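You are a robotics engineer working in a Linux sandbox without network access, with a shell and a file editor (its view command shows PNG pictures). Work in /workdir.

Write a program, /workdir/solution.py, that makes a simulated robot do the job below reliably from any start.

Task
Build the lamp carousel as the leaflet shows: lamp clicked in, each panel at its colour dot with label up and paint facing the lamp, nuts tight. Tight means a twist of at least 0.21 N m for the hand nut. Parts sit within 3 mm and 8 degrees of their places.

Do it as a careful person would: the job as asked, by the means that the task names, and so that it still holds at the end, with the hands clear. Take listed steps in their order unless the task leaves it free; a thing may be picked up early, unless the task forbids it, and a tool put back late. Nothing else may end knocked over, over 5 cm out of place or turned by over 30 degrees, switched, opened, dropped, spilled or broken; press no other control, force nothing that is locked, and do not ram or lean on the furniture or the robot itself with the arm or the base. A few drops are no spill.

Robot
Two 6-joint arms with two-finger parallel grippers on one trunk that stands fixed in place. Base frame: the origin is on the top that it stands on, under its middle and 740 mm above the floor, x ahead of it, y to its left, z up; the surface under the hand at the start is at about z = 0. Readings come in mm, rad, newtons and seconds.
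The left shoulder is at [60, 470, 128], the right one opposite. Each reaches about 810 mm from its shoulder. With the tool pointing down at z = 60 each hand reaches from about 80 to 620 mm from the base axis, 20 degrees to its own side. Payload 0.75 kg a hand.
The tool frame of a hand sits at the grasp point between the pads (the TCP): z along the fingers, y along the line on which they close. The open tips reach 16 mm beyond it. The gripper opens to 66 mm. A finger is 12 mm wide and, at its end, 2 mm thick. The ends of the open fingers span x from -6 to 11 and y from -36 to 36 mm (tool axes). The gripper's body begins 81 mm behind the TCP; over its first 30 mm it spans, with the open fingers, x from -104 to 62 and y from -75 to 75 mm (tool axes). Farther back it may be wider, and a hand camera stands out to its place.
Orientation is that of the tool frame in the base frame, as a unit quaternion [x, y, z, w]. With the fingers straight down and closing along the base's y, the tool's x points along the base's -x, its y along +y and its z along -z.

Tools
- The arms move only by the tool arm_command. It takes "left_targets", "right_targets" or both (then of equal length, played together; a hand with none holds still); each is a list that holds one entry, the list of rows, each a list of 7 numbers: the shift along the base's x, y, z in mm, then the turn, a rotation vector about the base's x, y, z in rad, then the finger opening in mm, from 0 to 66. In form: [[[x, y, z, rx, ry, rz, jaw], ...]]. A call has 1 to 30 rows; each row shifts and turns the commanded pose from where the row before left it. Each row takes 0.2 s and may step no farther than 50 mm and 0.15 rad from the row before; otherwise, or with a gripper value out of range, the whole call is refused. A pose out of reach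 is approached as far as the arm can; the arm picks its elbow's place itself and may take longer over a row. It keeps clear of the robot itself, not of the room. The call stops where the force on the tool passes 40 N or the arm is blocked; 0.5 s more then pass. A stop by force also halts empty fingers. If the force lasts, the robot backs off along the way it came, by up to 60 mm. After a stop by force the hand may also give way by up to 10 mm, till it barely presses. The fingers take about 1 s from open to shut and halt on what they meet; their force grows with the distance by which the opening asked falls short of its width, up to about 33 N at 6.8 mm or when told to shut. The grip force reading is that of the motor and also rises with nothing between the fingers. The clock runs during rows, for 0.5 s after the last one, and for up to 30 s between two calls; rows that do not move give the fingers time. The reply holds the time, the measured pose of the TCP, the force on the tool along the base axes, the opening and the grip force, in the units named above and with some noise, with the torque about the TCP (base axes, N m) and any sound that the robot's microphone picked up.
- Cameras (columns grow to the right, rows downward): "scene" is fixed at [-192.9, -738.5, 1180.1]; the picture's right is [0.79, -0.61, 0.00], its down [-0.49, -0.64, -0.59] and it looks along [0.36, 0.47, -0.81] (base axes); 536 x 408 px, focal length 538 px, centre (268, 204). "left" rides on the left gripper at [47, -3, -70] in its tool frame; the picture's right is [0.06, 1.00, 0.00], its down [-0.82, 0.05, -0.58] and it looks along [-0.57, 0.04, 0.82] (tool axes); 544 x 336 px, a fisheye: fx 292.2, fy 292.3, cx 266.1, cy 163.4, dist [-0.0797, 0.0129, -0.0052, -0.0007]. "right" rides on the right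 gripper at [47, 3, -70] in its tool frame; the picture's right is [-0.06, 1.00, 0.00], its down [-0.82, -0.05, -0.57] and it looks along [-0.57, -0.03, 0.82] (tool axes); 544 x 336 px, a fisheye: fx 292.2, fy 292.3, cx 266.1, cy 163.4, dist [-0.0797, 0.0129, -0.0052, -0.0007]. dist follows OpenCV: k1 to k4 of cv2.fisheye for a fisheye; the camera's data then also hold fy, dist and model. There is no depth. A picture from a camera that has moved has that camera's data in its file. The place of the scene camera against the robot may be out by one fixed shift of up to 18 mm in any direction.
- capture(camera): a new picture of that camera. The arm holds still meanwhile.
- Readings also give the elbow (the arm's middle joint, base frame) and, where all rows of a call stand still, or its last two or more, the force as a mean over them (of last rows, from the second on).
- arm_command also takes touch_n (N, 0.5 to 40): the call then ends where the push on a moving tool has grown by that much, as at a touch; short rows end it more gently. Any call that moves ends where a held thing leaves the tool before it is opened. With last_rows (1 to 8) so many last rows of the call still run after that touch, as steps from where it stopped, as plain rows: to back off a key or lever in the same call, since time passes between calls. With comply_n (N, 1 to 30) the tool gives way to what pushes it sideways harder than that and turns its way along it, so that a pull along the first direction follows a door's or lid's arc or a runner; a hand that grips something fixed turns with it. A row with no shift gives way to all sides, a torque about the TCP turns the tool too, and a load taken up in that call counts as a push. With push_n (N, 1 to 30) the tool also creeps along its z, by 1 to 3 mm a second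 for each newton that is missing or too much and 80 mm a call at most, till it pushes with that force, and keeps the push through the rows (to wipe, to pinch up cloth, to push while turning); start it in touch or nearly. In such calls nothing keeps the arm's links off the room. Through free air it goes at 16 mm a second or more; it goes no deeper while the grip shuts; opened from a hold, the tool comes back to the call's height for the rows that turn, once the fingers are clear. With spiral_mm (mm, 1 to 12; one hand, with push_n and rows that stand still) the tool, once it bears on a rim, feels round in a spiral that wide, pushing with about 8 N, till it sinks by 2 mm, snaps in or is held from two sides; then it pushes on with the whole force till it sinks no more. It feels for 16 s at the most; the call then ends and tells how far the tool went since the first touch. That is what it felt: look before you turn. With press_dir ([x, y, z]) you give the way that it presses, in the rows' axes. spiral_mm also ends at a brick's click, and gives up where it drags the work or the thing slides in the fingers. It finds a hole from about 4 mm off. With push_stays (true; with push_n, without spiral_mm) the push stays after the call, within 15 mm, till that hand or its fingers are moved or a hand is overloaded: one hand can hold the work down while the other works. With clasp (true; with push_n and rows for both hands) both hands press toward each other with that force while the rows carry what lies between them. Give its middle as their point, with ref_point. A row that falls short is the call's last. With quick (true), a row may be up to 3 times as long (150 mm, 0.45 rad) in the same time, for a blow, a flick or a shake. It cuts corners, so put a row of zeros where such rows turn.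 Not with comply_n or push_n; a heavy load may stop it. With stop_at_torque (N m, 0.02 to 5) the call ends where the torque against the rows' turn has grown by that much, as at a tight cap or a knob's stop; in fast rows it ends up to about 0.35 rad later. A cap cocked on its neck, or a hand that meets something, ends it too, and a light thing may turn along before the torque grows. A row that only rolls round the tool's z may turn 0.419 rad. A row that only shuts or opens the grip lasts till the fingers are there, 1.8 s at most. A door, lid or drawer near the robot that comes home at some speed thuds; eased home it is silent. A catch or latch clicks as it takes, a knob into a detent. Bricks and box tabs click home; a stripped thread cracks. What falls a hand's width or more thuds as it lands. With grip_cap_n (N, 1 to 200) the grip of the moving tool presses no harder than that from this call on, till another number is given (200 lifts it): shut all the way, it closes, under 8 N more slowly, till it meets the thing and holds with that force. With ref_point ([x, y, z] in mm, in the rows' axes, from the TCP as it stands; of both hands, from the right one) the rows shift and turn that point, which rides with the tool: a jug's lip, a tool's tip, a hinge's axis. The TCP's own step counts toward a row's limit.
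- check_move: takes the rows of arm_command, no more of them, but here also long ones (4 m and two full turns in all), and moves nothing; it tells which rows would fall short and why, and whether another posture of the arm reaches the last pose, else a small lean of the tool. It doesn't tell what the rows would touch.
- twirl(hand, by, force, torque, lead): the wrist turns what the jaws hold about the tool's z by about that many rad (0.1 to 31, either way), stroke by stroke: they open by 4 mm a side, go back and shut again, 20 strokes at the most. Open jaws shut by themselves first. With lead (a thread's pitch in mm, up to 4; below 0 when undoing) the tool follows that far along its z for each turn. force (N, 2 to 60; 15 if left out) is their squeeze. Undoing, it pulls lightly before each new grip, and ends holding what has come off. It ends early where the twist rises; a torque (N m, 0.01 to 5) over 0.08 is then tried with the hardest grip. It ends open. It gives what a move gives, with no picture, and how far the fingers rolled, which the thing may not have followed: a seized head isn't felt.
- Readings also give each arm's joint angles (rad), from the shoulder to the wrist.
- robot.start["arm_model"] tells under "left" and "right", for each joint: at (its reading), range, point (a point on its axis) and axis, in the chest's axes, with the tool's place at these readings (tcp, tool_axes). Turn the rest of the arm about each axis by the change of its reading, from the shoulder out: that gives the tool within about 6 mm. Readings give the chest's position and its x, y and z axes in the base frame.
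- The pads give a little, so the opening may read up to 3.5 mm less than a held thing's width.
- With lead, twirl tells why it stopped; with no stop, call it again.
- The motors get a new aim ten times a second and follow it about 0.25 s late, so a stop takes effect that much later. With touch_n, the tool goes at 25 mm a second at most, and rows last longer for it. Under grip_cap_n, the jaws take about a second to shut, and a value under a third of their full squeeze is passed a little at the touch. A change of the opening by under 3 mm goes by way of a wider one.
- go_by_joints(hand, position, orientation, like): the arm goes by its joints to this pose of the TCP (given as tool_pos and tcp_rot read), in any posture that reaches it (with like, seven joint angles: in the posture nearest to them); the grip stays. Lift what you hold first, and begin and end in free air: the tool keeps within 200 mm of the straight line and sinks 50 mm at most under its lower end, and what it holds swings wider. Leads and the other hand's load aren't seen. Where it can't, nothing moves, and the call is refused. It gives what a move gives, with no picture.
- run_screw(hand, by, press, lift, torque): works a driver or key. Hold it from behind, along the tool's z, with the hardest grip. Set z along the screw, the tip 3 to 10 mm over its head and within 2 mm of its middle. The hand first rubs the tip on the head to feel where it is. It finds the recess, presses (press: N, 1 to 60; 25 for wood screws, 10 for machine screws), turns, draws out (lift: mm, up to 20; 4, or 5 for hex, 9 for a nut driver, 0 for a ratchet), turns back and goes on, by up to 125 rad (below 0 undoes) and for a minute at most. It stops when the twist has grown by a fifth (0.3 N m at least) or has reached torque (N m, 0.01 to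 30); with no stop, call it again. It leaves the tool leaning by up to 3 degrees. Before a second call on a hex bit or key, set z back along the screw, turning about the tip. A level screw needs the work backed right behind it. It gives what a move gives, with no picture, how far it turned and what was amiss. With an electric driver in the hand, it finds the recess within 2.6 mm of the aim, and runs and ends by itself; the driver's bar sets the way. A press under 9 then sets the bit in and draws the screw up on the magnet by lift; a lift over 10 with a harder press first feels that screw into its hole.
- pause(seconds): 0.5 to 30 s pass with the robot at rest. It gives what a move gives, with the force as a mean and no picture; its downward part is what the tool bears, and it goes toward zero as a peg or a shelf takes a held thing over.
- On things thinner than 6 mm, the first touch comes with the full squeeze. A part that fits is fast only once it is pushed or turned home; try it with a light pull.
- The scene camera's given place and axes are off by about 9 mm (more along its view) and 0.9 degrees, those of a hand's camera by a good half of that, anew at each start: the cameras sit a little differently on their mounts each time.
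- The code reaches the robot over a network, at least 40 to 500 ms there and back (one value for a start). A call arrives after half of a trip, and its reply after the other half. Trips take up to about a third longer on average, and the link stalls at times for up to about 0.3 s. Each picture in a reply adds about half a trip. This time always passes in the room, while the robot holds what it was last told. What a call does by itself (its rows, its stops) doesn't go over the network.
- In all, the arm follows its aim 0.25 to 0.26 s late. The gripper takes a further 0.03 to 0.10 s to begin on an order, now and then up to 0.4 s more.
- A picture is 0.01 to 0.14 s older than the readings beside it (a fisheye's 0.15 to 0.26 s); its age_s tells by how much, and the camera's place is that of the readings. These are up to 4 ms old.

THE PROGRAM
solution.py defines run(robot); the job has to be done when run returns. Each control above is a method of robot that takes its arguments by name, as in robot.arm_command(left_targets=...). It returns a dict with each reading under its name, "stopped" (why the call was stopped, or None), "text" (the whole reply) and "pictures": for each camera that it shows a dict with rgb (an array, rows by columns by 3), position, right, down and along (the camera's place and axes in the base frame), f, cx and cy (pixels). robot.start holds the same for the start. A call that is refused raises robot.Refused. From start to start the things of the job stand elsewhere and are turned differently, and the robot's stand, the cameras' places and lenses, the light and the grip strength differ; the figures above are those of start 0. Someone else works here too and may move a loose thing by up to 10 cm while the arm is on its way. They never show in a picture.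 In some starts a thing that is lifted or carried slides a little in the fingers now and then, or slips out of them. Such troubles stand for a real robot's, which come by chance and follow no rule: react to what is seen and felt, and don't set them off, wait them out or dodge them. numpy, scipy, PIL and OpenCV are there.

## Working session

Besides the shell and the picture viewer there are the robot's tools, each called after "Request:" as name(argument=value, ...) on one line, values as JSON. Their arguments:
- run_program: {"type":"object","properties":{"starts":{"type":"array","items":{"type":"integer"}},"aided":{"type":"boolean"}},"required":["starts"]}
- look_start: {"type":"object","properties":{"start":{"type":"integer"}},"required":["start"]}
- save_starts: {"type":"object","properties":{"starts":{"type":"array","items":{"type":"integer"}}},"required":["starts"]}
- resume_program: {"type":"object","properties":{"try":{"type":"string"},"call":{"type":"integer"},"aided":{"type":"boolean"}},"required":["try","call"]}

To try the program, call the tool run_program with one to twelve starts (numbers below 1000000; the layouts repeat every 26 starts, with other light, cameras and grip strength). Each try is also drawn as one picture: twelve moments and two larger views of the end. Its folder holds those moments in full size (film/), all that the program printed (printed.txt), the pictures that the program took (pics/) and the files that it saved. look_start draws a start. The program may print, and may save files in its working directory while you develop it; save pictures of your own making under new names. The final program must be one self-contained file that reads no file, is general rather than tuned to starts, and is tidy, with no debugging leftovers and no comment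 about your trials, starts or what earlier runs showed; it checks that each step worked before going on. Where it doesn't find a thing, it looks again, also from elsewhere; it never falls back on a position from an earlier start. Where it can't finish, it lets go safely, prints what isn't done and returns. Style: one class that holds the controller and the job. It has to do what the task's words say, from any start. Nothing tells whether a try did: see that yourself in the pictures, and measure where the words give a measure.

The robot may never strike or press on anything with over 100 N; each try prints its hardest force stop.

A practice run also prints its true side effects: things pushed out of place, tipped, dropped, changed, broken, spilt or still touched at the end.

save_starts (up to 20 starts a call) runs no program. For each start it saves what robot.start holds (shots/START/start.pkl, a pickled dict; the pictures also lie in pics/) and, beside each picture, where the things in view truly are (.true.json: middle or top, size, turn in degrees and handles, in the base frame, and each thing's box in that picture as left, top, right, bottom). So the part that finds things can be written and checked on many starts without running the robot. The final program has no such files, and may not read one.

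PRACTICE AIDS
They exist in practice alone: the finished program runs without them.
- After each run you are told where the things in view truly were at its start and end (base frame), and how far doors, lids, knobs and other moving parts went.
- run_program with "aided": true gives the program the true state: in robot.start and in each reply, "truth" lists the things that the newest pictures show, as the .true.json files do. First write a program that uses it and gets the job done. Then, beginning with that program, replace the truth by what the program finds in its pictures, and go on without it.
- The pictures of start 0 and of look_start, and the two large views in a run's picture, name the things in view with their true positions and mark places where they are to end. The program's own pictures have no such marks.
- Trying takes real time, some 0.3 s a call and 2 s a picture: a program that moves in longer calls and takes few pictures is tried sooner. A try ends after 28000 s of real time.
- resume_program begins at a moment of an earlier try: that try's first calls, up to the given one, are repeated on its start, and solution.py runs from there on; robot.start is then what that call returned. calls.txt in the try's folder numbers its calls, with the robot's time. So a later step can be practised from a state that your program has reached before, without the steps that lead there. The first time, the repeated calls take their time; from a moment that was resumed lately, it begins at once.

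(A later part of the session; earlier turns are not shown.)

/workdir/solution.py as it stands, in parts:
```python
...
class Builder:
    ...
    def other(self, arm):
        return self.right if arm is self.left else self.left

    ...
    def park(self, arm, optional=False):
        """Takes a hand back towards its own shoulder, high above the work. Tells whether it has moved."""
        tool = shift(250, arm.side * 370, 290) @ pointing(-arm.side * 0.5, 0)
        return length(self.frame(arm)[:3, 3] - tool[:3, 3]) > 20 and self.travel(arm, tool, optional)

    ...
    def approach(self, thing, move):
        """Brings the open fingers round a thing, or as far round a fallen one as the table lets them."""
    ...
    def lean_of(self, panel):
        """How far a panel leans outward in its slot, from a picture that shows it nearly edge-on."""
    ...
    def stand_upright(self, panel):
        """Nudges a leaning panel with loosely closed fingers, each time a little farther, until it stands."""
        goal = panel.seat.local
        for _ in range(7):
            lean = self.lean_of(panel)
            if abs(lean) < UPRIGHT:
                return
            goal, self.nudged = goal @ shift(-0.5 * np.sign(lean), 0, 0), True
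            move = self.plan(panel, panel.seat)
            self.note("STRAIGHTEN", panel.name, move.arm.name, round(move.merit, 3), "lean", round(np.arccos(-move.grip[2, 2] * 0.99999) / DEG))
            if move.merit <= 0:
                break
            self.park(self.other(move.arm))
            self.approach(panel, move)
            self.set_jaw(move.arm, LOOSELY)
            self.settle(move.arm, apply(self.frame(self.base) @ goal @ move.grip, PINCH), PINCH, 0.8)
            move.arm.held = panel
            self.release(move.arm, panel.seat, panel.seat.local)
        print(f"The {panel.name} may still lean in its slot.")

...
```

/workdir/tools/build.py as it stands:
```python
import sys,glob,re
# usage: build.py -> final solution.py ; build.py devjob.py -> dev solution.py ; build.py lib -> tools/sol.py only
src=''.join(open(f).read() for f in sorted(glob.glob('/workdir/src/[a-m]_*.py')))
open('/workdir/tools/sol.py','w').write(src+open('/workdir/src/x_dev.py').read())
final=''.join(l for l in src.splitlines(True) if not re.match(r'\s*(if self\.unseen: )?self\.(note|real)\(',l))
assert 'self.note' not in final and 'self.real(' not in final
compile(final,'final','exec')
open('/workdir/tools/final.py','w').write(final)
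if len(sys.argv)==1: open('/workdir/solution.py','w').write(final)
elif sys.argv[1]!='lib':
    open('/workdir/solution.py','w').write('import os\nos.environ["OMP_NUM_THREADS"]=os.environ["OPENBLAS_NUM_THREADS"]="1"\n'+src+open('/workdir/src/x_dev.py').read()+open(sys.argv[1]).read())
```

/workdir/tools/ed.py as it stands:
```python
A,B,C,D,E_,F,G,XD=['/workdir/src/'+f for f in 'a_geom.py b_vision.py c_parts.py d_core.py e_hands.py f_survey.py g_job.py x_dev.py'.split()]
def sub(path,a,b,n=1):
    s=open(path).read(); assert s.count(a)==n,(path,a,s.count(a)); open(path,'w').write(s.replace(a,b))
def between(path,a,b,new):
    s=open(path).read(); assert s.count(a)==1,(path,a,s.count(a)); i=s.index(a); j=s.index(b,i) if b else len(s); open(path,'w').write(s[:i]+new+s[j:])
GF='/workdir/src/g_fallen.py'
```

```bash
cd /workdir && cat tmp/s9.py; python3 tmp/s9.py $(ls runs | grep ^033) 2>&1 | cut -c1-220; grep -n -B12 -A3 "MISHAP" runs/033_start278/dev.txt | cut -c1-200
```

```text
import re,glob,sys
import numpy as np
for d in sys.argv[1:]:
    prev=None
    for l in open('runs/'+d+'/dev.txt'):
        if '=== nut' in l and 'final' in l: print(d,l.strip()[:90])
        if ' roll ' in l: prev=l
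        if 'jaw' in l and '0.0 ->' in l: j=l
        if 'TWISTS' in l:
            t=re.search(r'TWISTS \[(.*?)\] grip (\S+)',l)
            w=re.search(r' w (\S+)',prev).group(1); n=re.search(r'array\((.*?)\)',prev).group(1)
            print('   ',t.group(1).split()[-1],'grip',t.group(2),'w',w,n, '' if j is None else 'REGRIP '+j.split('->')[1].strip()); j=None
033_start254 [608 1266s cpu57] === nut left merit 0.05 lean 8 final [ 0.26  0.97 11.  ]
    0.02 grip 20.9 w 27.7 [ 1.1,  0.1, 11.7] REGRIP 27.7 20.3
    0.05 grip 21.7 w 27.2 [ 1.5,  0.4, 11.5] 
    0.14 grip 21.1 w 26.5 [ 1.9,  0.4, 11.6] 
    0.29 grip 20.4 w 26.4 [ 1.7,  0.7, 11.8] 
    0.26 grip 21.2 w 27.6 [ 1.4,  0.5, 11.8] 
    0.09 grip 21.1 w 27.6 [ 2. ,  0.7, 11.9] 
    0.13 grip 20.8 w 27.1 [ 1. , -0.1, 10.4] REGRIP 27.2 20.4
    0.22 grip 20.2 w 26.5 [ 0.2,  0.1, 10.4] 
    0.25 grip 20.7 w 27.4 [-1.1,  0.1, 10.5] 
    0.08 grip 20.3 w 27.0 [ 1.6, -0.3, 12.6] REGRIP 27.0 20.8
    0.31 grip 20.9 w 27.0 [ 2.1,  0.2, 12.6] 
033_start254 [735 1561s cpu60] === nut right merit 0.281 lean 4 final [-0.97 -0.26 11.  ]
    0.01 grip 20.9 w 27.0 [ 0.9,  0.1, 11.6] REGRIP 27.0 20.4
    0.01 grip 21.2 w 26.8 [ 1. , -0.1, 11.3] 
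    0.08 grip 21.0 w 26.4 [ 0.4,  0.2, 11.4] 
    0.19 grip 20.8 w 26.4 [ 0.6,  0.5, 11.4] 
    0.29 grip 20.5 w 26.9 [ 0.8,  0.5, 11.5] 
    0.15 grip 21.4 w 26.9 [ 1.1,  0.6, 11.5] 
    0.35 grip 20.7 w 26.4 [ 0.7,  0.6, 11.5] 
033_start254 [842 1818s cpu62] === nut right merit 0.501 lean 0 final [-0. -1. 11.]
    0.07 grip 21.5 w 26.5 [ 1.4, -0.4, 10.4] REGRIP 26.6 21.4
    0.2 grip 21.2 w 26.6 [ 1.2, -0. , 10.4] 
    0.22 grip 20.8 w 26.8 [ 1.7,  0. , 10.5] 
    0.08 grip 21.3 w 26.9 [ 1.6,  0.3, 10.6] 
    0.28 grip 21.1 w 26.6 [ 1.4,  0.8, 10.5] 
    0.09 grip 20.9 w 27.3 [ 1.4,  0.9, 10.5] 
    0.32 grip 20.8 w 26.6 [ 1.4,  0.8, 10.4] 
    0.14 grip 21.1 w 27.1 [ 1.7,  0.8, 10.5] 
    0.27 grip 21.1 w 26.7 [ 4.6,  0.9, 10.4] 
    0.3 grip 21.4 w 26.3 [ 2.2, -0.2, 10.9] REGRIP 27.1 20.8
033_start255 [693 1078s cpu57] === nut left merit 0.263 lean 4 final [-0.26  0.97 11.  ]
    0.13 grip 25.4 w 26.5 [ 1. ,  0.4, 10.8] REGRIP 26.9 25.1
    0.26 grip 24.6 w 26.7 [ 1. ,  0.4, 10.7] 
    0.44 grip 24.6 w 26.4 [ 1.9,  0.4, 11. ] 
033_start255 [795 1293s cpu59] === nut right merit 0.51 lean 0 final [-0.87 -0.5  11.  ]
    0.1 grip 25.2 w 26.7 [ 2. , -0.4, 10.7] REGRIP 26.7 25.4
    0.33 grip 24.8 w 26.7 [ 1.8, -0.3, 10.6] 
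    0.26 grip 24.9 w 26.9 [ 0.7, -0.4, 10.8] 
    0.22 grip 25.4 w 26.4 [ 0.7, -0.1, 10.7] 
    0.34 grip 25.7 w 26.6 [-1.8,  0. , 10.6] 
033_start255 [914 1529s cpu64] === nut left merit 0.451 lean 0 final [ 0.87 -0.5  11.  ]
    0.07 grip 24.5 w 26.6 [2.2, 0.2, 9.8] REGRIP 26.4 25.0
    0.22 grip 25.2 w 26.3 [2.4, 0. , 9.9] 
    0.36 grip 24.7 w 26.3 [2.4, 0.5, 9.5] 
033_start256 [601 1055s cpu54] === nut left merit 0.315 lean 4 final [ 0.  1. 11.]
    0.01 grip 33.1 w 26.9 [ 1.3,  0.2, 11.9] REGRIP 27.0 32.9
    0.07 grip 32.8 w 26.8 [ 1.5,  0.3, 11.9] 
    0.14 grip 32.5 w 26.5 [ 1.5,  0.3, 11.9] 
    0.32 grip 33.1 w 26.4 [ 1.7,  0.3, 11.8] 
    0.51 grip 32.3 w 26.5 [ 1.9,  0. , 12. ] 
033_start256 [709 1297s cpu57] === nut right merit 0.474 lean 0 final [-0.87 -0.5  11.  ]
    0.04 grip 32.7 w 26.6 [ 2.3,  0.1, 10.2] REGRIP 26.6 32.7
    0.18 grip 33.0 w 26.6 [ 2.2,  0.1, 10. ] 
    0.44 grip 32.9 w 26.7 [ 2.7,  0.1, 10. ] 
033_start256 [806 1516s cpu59] === nut right merit 0.447 lean 0 final [ 0.5  -0.87 11.  ]
    0.09 grip 32.5 w 26.7 [ 2. ,  0.2, 10.7] REGRIP 26.7 32.7
    0.25 grip 32.9 w 26.7 [ 2.1,  0.3, 10.5] 
    0.34 grip 32.5 w 26.0 [ 2. ,  0.3, 10.5] 
033_start257 [629 1038s cpu59] === nut left merit 0.286 lean 4 final [-0. -1. 11.]
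    0.02 grip 31.9 w 26.9 [1.9, 0.3, 9.2] REGRIP 26.9 31.7
    0.05 grip 32.0 w 26.4 [2. , 0.7, 8.8] 
    0.07 grip 31.7 w 26.7 [2.1, 0.7, 8.7] 
    0.13 grip 31.9 w 26.3 [1.9, 0.7, 8.9] 
    0.33 grip 32.2 w 26.1 [1.8, 0.7, 8.9] 
    0.45 grip 31.8 w 26.7 [1.2, 0.8, 8.9] 
033_start257 [742 1272s cpu63] === nut right merit 0.435 lean 0 final [-0.26 -0.97 11.  ]
    0.01 grip 32.2 w 26.4 [ 1.2, -0.2,  9.9] REGRIP 26.4 32.7
    0.08 grip 32.1 w 26.4 [0.9, 0.1, 9.9] 
    0.18 grip 32.3 w 26.3 [1. , 0.2, 9.9] 
    0.39 grip 32.0 w 26.2 [0.6, 0.1, 9.9] 
033_start257 [861 1518s cpu68] === nut right merit 0.503 lean 0 final [ 0.5   0.87 11.  ]
    -0.01 grip 31.7 w 26.6 [ 1.5, -0.1,  9.7] REGRIP 26.6 32.3
    0.05 grip 32.5 w 26.6 [1.1, 0. , 9.4] 
    0.07 grip 31.8 w 26.6 [1.1, 0.1, 9.4] 
    0.14 grip 32.2 w 26.2 [ 0.7, -0.1,  9.6] 
    0.36 grip 32.4 w 26.4 [ 0.4, -0. ,  9.5] 
033_start258 [557 862s cpu50] === nut right merit 0.319 lean 4 final [-0.87 -0.5  11.  ]
    -0.01 grip 33.0 w 26.6 [ 1.6, -0.2, 10. ] REGRIP 27.0 33.0
    -0.01 grip 33.2 w 26.4 [1.5, 0.1, 9.7] 
    0.01 grip 32.7 w 26.5 [1.6, 0.3, 9.7] 
    0.09 grip 33.4 w 26.5 [1.8, 0.3, 9.5] 
    0.25 grip 33.1 w 26.5 [1.7, 0.3, 9.5] 
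    0.4 grip 33.0 w 26.9 [1.3, 0.5, 9.4] 
033_start258 [661 1069s cpu53] === nut right merit 0.497 lean 0 final [-0.26 -0.97 11.  ]
    0. grip 32.8 w 27.0 [0.2, 0. , 9.8] REGRIP 27.0 33.0
    0.07 grip 33.6 w 27.0 [0.2, 0.1, 9.7] 
    0.23 grip 33.3 w 27.0 [0.2, 0.2, 9.7] 
    0.12 grip 33.1 w 26.9 [0.5, 0.3, 9.6] 
    0.37 grip 33.2 w 25.9 [0.3, 0.2, 9.6] 
033_start258 [756 1265s cpu55] === nut right merit 0.467 lean 0 final [-0.71 -0.71 11.  ]
    -0.02 grip 33.1 w 26.6 [ 0.5,  0.1, 11.3] REGRIP 26.6 32.9
    0.07 grip 33.0 w 26.6 [ 0.5,  0.1, 11.1] 
    0.16 grip 32.9 w 26.3 [ 0.7,  0.3, 11.2] 
    0.35 grip 32.7 w 26.2 [ 0.5,  0.4, 11.3] 
033_start259 [771 1234s cpu72] === nut right merit 0.036 lean 8 final [ 0.5  -0.87 11.  ]
    -0.02 grip 26.8 w 27.1 [ 1.8,  0.1, 10.6] REGRIP 27.4 26.8
    0. grip 27.1 w 26.7 [ 2.1,  0.3, 10.5] 
    0.01 grip 27.5 w 26.4 [ 2.4,  0.5, 10.7] 
    0.2 grip 26.9 w 26.4 [ 2.5,  0.4, 10.9] 
    0.35 grip 27.4 w 26.7 [ 3.4,  0.6, 10.8] 
033_start259 [904 1494s cpu77] === nut left merit 0.501 lean 0 final [-0.26  0.97 11.  ]
    -0.01 grip 27.0 w 26.8 [ 1. ,  0.6, 10.7] REGRIP 26.8 26.7
    0. grip 27.1 w 26.3 [ 1.3,  0.5, 10.7] 
    0.07 grip 26.9 w 26.3 [ 1.4,  0.5, 10.7] 
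    0.23 grip 27.2 w 26.1 [ 1.3,  0.3, 10.5] 
    0.37 grip 26.2 w 26.5 [ 0.3,  0.3, 10.5] 
033_start259 [1026 1744s cpu82] === nut left merit 0.315 lean 4 final [ 0.5   0.87 11.  ]
    -0.03 grip 27.4 w 27.3 [ 2.3,  1. , 11.3] REGRIP 27.2 26.9
    0.05 grip 27.6 w 26.8 [ 2.3,  0.7, 11. ] 
    0.1 grip 27.0 w 26.7 [ 2. ,  0.6, 10.9] 
    0.21 grip 26.6 w 26.3 [ 2.4,  0.4, 10.9] 
    0.38 grip 27.2 w 26.7 [ 3.2,  0.3, 11. ] 
033_start260 [704 1138s cpu63] === nut left merit 0.176 lean 0 final [-0. -1. 11.]
    0.16 grip 30.2 w 26.6 [1.5, 0.1, 9.8] REGRIP 26.6 29.9
    0.3 grip 29.9 w 26.5 [1.4, 0.2, 9.6] 
    0.38 grip 29.9 w 26.6 [0.9, 0.4, 9.8] 
033_start260 [810 1368s cpu67] === nut right merit 0.261 lean 4 final [-0.26 -0.97 11.  ]
    -0.02 grip 29.9 w 27.0 [ 2. , -0.2, 11.7] REGRIP 27.0 29.9
    -0. grip 29.8 w 26.6 [ 2. , -0.3, 11.6] 
    0.09 grip 30.2 w 26.6 [ 2.2,  0.1, 11.4] 
    0.25 grip 30.2 w 26.2 [ 2.3,  0.1, 11.7] 
    0.41 grip 30.2 w 26.3 [ 2.7,  0.4, 11.7] 
033_start260 [920 1589s cpu70] === nut right merit 0.461 lean 0 final [ 0.97  0.26 11.  ]
    0.09 grip 30.1 w 26.4 [ 1. , -0.3,  9.9] REGRIP 26.4 29.9
    0.18 grip 30.5 w 26.3 [ 1.3, -0.2,  9.9] 
    0.39 grip 30.4 w 26.0 [ 0.7, -0.1, 10. ] 
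033_start261 [667 1043s cpu58] === nut left merit 0.164 lean 4 final [ 0.  1. 11.]
    0.01 grip 32.9 w 26.6 [ 1.2,  0.4, 11.3] REGRIP 26.6 33.1
    0.05 grip 33.1 w 26.7 [ 1.2,  0.2, 11.5] 
    0.13 grip 32.7 w 26.6 [ 1.4,  0.3, 11.6] 
    0.29 grip 33.0 w 26.2 [ 1.3,  0.7, 11.4] 
    0.5 grip 32.7 w 26.2 [ 1.9,  0.6, 11.6] 
033_start261 [772 1253s cpu62] === nut right merit 0.221 lean 4 final [ 0.26 -0.97 11.  ]
    -0.02 grip 32.6 w 27.0 [ 1.1, -0.3, 11.6] REGRIP 27.1 32.7
    0.02 grip 33.5 w 26.8 [ 1.1,  0.2, 11.7] 
    0.09 grip 32.7 w 26.8 [ 1. ,  0.5, 11.7] 
    0.16 grip 33.2 w 26.3 [ 0.2,  0.5, 11.7] 
    0.4 grip 32.9 w 26.3 [ 0.3,  0.8, 11.6] 
033_start261 [885 1475s cpu64] === nut right merit 0.502 lean 0 final [-0.5  -0.87 11.  ]
    0.05 grip 33.3 w 27.0 [ 1.4, -0.1, 10.5] REGRIP 27.0 33.3
    0.19 grip 33.4 w 27.0 [ 1.3,  0.1, 10.5] 
    0.33 grip 33.3 w 27.1 [ 1.3,  0.2, 10.5] 
    0.31 grip 33.0 w 26.1 [ 0.6,  0.6, 10.3] 
    0.55 grip 33.0 w 26.6 [-0.1,  0.2, 10.3] 
033_start262 [611 1025s cpu70] === nut left merit 0.463 lean 4 final [-0.71  0.71 11.  ]
    0.19 grip 21.2 w 26.7 [ 2. ,  0.6, 11.4] REGRIP 26.9 20.9
    0.33 grip 21.1 w 26.7 [ 1.7,  0.4, 11.5] 
    0.28 grip 21.0 w 27.0 [ 1.2,  0.5, 11.4] 
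    0.14 grip 21.0 w 26.9 [ 0.4,  0.4, 11.3] 
    0.29 grip 20.7 w 27.0 [ 1.4,  0.3, 11.2] 
    0.19 grip 20.3 w 26.9 [ 1.2,  0.2, 11.1] 
    0.23 grip 21.1 w 26.6 [-1.3,  0.2, 11.6] 
    0.25 grip 20.7 w 26.9 [ 3.3,  0.3, 10.1] REGRIP 26.6 20.8
033_start262 [726 1262s cpu74] === nut right merit 0.379 lean 0 final [ 0.97 -0.26 11.  ]
    0.06 grip 21.2 w 26.9 [ 2. , -0.5,  9.9] REGRIP 26.9 20.8
    0.13 grip 21.2 w 26.9 [ 1.2, -0.4,  9.9] 
    0.3 grip 21.0 w 26.9 [ 1.1, -0.1,  9.9] 
    0.26 grip 21.2 w 27.2 [ 0.7, -0.1,  9.9] 
    0.1 grip 20.6 w 26.7 [ 0.9,  0.1, 10. ] 
    0.33 grip 20.6 w 26.4 [-0.8,  0.4,  9.8] 
    0.13 grip 20.8 w 27.1 [ 1.8, -0.1, 12.5] REGRIP 27.1 21.0
    0.22 grip 21.0 w 26.6 [ 1.1,  0.1, 12.4] 
    0.15 grip 21.1 w 26.9 [ 2.2,  0.2, 12.3] 
    0.35 grip 21.0 w 26.9 [ 2.5,  0.4, 12.3] 
033_start262 [840 1481s cpu76] === nut right merit 0.454 lean 0 final [-0. -1. 11.]
    0.12 grip 21.1 w 27.0 [ 1.7, -0.2,  9.5] REGRIP 27.0 20.9
    0.17 grip 21.3 w 26.5 [0.9, 0.1, 9.6] 
    0.29 grip 20.6 w 26.4 [1.5, 0.2, 9.6] 
    0.25 grip 20.7 w 27.0 [0.4, 0.3, 9.8] 
    0.14 grip 20.9 w 26.5 [0.7, 0.5, 9.8] 
    0.34 grip 21.1 w 27.0 [-1.7,  0.6,  9.8] 
033_start263 [630 1171s cpu59] === nut left merit 0.199 lean 4 final [-0.26  0.97 11.  ]
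    0.01 grip 33.3 w 26.4 [ 1.4,  0.3, 10.3] REGRIP 26.4 32.8
    0.11 grip 33.0 w 26.3 [ 1.5,  0.6, 10.3] 
    0.3 grip 33.0 w 26.4 [ 1.6,  0.6, 10.2] 
    0.53 grip 32.7 w 26.4 [ 1.7,  0.7, 10.3] 
033_start263 [736 1414s cpu62] === nut right merit 0.336 lean 0 final [-0.26 -0.97 11.  ]
    0.08 grip 33.1 w 27.0 [1.4, 0.3, 9.9] REGRIP 27.0 32.6
    0.26 grip 32.8 w 27.0 [1.7, 0.6, 9.6] 
    0.28 grip 32.8 w 26.2 [0.8, 0.8, 9.6] 
    0.52 grip 33.3 w 26.2 [0.4, 0.7, 9.4] 
033_start263 [838 1652s cpu65] === nut right merit 0.498 lean 0 final [-0.26 -0.97 11.  ]
    0.07 grip 33.3 w 27.0 [1. , 0.3, 9.8] REGRIP 27.0 33.0
    0.23 grip 32.6 w 27.0 [1.4, 0.5, 9.8] 
    0.27 grip 32.5 w 26.1 [2.4, 0.6, 9.6] 
    0.49 grip 33.2 w 26.1 [2.5, 0.6, 9.5] 
033_start275 [633 1054s cpu56] === nut left merit 0.01 lean 12 final [ 0.97  0.26 11.  ]
    -0.02 grip 26.6 w 27.4 [ 1.1, -0.1, 11.7] REGRIP 27.6 26.0
    0.03 grip 26.1 w 27.3 [ 1.4,  0.3, 11.9] 
    0.07 grip 26.1 w 26.5 [ 1.8,  0.4, 12. ] 
    0.24 grip 26.2 w 26.5 [ 2.3,  0.7, 12. ] 
    0.45 grip 26.1 w 26.6 [ 1.9,  0.6, 12. ] 
033_start275 [744 1293s cpu58] === nut right merit 0.51 lean 0 final [-0.26 -0.97 11.  ]
    0.01 grip 26.1 w 26.6 [ 2.2, -0.3,  9.8] REGRIP 26.6 25.9
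    0.1 grip 25.8 w 26.6 [ 2. , -0.3,  9.5] 
    0.31 grip 25.5 w 26.5 [ 1.9, -0.3,  9.5] 
    0.31 grip 25.8 w 26.8 [ 1.6, -0.4,  9.7] 
    0.11 grip 25.8 w 27.0 [ 1.3, -0.3,  9.6] 
    0.45 grip 25.9 w 27.0 [-0.7, -0.1,  9.7] 
033_start275 [847 1511s cpu60] === nut right merit 0.508 lean 0 final [-0.5  -0.87 11.  ]
    0.07 grip 25.8 w 27.1 [ 1.1, -0.5,  9.7] REGRIP 27.1 25.5
    0.22 grip 26.4 w 27.1 [ 1. , -0.4,  9.4] 
    0.13 grip 25.9 w 26.2 [ 1.8, -0.3,  9.4] 
    0.43 grip 25.8 w 26.2 [ 2.5, -0.1,  9.5] 
033_start278 [751 1152s cpu62] === nut left merit 0.276 lean 4 final [ 0.5   0.87 11.  ]
033_start278 [802 1262s cpu68] === nut left merit 0.242 lean 4 final [-0.87  0.5  11.  ]
    0.15 grip 22.6 w 27.0 [ 1.4,  0.3, 11.3] REGRIP 27.1 22.5
    0.27 grip 22.1 w 26.7 [ 2.5,  0.4, 11.3] 
    0.33 grip 22.1 w 26.8 [ 1.8,  0.5, 11.1] 
    0.13 grip 21.8 w 27.1 [ 2.3,  0.6, 11.2] 
    0.37 grip 21.5 w 26.6 [ 3.3,  0.6, 11.3] 
033_start278 [920 1494s cpu71] === nut right merit 0.281 lean 4 final [-0.26 -0.97 11.  ]
    0.02 grip 22.3 w 27.3 [ 1.3,  0.6, 11.2] REGRIP 27.3 22.3
    0.07 grip 21.6 w 27.2 [ 1.5,  0.6, 11.2] 
    0.17 grip 21.7 w 26.6 [ 1.6,  0.3, 11.5] 
    0.31 grip 22.0 w 26.2 [ 1.2,  0.4, 11.3] 
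    0.25 grip 21.9 w 27.0 [ 1.7,  0.3, 11.3] 
    0.15 grip 22.2 w 27.0 [ 2. , -0.1, 11.5] 
    0.28 grip 21.8 w 27.0 [ 0.8,  0.2, 11.3] 
    0.13 grip 21.8 w 27.0 [ 1. , -0.1, 11.3] 
    0.32 grip 22.0 w 27.1 [-0.1, -0.2, 11.6] 
033_start278 [1028 1706s cpu73] === nut right merit 0.509 lean 0 final [-0.5  -0.87 11.  ]
    0.1 grip 22.5 w 26.5 [1.1, 0.3, 9.7] REGRIP 26.9 21.5
    0.16 grip 22.2 w 26.0 [0.2, 0.4, 9.7] 
    0.31 grip 21.5 w 26.0 [0.3, 0.5, 9.7] 
    0.3 grip 21.7 w 27.0 [-2. ,  0.6,  9.7] 
    0.16 grip 21.9 w 26.4 [ 3.9,  0.3, 11.3] REGRIP 27.1 21.7
    0.25 grip 22.2 w 27.1 [ 3.5,  0.3, 11. ] 
    0.13 grip 22.0 w 26.7 [ 4.2,  0.1, 11.3] 
    0.28 grip 21.8 w 26.7 [ 5.1,  0.3, 11.2] 
1382-[748 1150s cpu62] lower 0 [ 0.08 -0.16 -0.05  0.18 -0.17  0.7 ] [-0.2, 2.9, 2.8]
1383-[749 1151s cpu62] jaw r 36.0 -> 36.2 0.1
1384-[750 1152s cpu62] slide r [ 0.1 -0.5 35. ] miss [0.4 1.2 2.5]
1385-[751 1152s cpu62]   r sees base n42 sh0.85 sur13.2 [-2.1 -0.1  1.3] [ 0.2 -0.2 -0.3] sg [0.8 1.  1. ] [0.2 0.2 0.2]
1386-[751 1152s cpu62]   r sees nut n60 sh0.96 sur0.8 [ 1.2 -1.5 -0.1] [-0.  -0.   0.8] sg [2.4 2.3 0.5] [ 0.2  0.2 11.5]
1387-[751 1152s cpu62] left 0 [ 0.87 -1.14 -0.   -0.   -0.    0.75]
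1388-[751 1152s cpu62] TRUE nut [] est [96.3 69.5 -0. ]
1389-[751 1152s cpu62] === nut left merit 0.276 lean 4 final [ 0.5   0.87 11.  ]
1390-[752 1159s cpu62] travel r [ 250. -370.  290.] q [ 0.46 -0.46  1.8   0.06  1.78 -0.02] miss [-0.1  1.4 -1.7] [ 0.2 -0.2  0.1] 
1391-[753 1164s cpu62] travel l [96. 72. 66.] q [-1.47  0.22  1.85  0.01  1.02  0.09] miss [1.4 1.2 0.3] [ 0.   0.2 -0.1] 
1392-[754 1164s cpu62]   l sees nut n60 sh0.00 sur0.0 [0. 0. 0.] [ 0.  0. -0.] sg [0.8 0.9 0.7] [0.2 0.2 0.4]
1393-[754 1164s cpu62]   l sees nut n60 sh0.00 sur0.0 [-0.  0.  0.] [0. 0. 0.] sg [0.8 0.9 0.7] [0.2 0.2 0.4]
1394:[754 1164s cpu62] MISHAP the nut isn't where it was
1395-[755 1168s cpu62] travel l [250. 370. 290.] q [-0.5  -0.45  1.8   0.02  1.8  -0.  ] miss [-2.3 -0.6 -1.7] [-0.1 -0.8 -0.2] 
1396-[756 1172s cpu62] travel l [230. 430. 330.] q [-0.44 -0.51  1.72  0.19  2.02  1.2 ] miss [-0.5 -0.3  0.3] [-0.4 -0.1 -0.2] 
1397-[757 1173s cpu62] jaw l 66.0 -> 66.0 0.1
```

```bash
cd /workdir && cat > tmp/e.py <<'EOF'
from ed import *
sub(E_,'''        for _ in range(7):
            lean = self.lean_of(panel)
''','''        for nudges_left in range(9, -1, -1):
            lean = self.lean_of(panel)
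''')
sub(E_,'''            if move.merit <= 0:
                break
            self.park(self.other(move.arm))
            self.approach(panel, move)
''','''            if move.merit <= 0 or not nudges_left:
                break
            self.park(self.other(move.arm))
            self.approach(panel, move)
''')
sub(E_,'''print(f"The {panel.name} may still lean in its slot.")''','''print(f"The {panel.name} still leans in its slot.")''')
EOF
PYTHONPATH=tools:$PYTHONPATH python3 tmp/e.py && python3 tools/build.py && python3 tools/lint.py && cp -r src bak/src_17 && grep -n "note\|real(\|tilt(\|traceback\|open(\|pickle\|import \|^class \|print(" solution.py; grep -n "#" solution.py | grep -v -- "-----" ; python3 -c "
import importlib.util,sys
s=importlib.util.spec_from_file_location('s','solution.py'); m=importlib.util.module_from_spec(s); s.loader.exec_module(m); print(m.run)"; rm -rf __pycache__
```

```text
undefined set()
2499 lines; >140: 0 >130: 0 >120: 0
7:from contextlib import suppress
8:from functools import lru_cache
9:from itertools import product
10:from types import SimpleNamespace as Record
12:import cv2
13:import numpy as np
14:from scipy.optimize import linear_sum_assignment
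15:from scipy.spatial.transform import Rotation
825:class Builder:
1630:        print(f"The {panel.name} still leans in its slot.")
2429:                print(f"Trying again: {mishap}.")
2492:            print("The carousel is built.")
2494:            print(f"Stopped: {reason}. Not done: {', '.join(self.to_do)}.")
98:# The errors of an arm: its stand, joint zeros, two links, and a rest that changes with the posture.
294:# A cue is a mix of red, green and blue that is higher on a thing than beside it. An edge names two; either may show.
307:# A tint is a colour against the mat's, in logarithms: lightness, red against green, blue against green.
530:# A part's frame lies in the middle of its underside.
531:# The base's x points to the yellow dot, and a panel's x out of its back.
679:# By what a thing is first found: groups of points that show a tint, and the turns that have to be tried.
734:# A panel has play in its slot. If it leans at all, the least jolt may tip it so far that it is out of its place.
786:# A nut bites at THREAD_START, runs down by LEAD for each of RUN_DOWN rad, and needs a twist of TIGHT N m.
788:# The wrist's axis meets the pads at SPINDLE, and the hand sweeps SWEEP round it.
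792:# Ever wider searches for a part in the fingers: the share of its edges that has to fit, and the play allowed.
795:# Where a part that has caught on its opening is tried next.
815:# Where a hand looks over the table from, round after round: x, y to its own side, turn towards the middle and lean.
1055:                # The robot adds up rounded steps, so the same is done here.
1723:        # A hand that has to lean holds best near the middle of its wrist's range, where the fingers close level.
2024:                # The back of a panel is a mirror, and only pale where it shows the ceiling.
<function run at 0x7f0ce40147c0>
```

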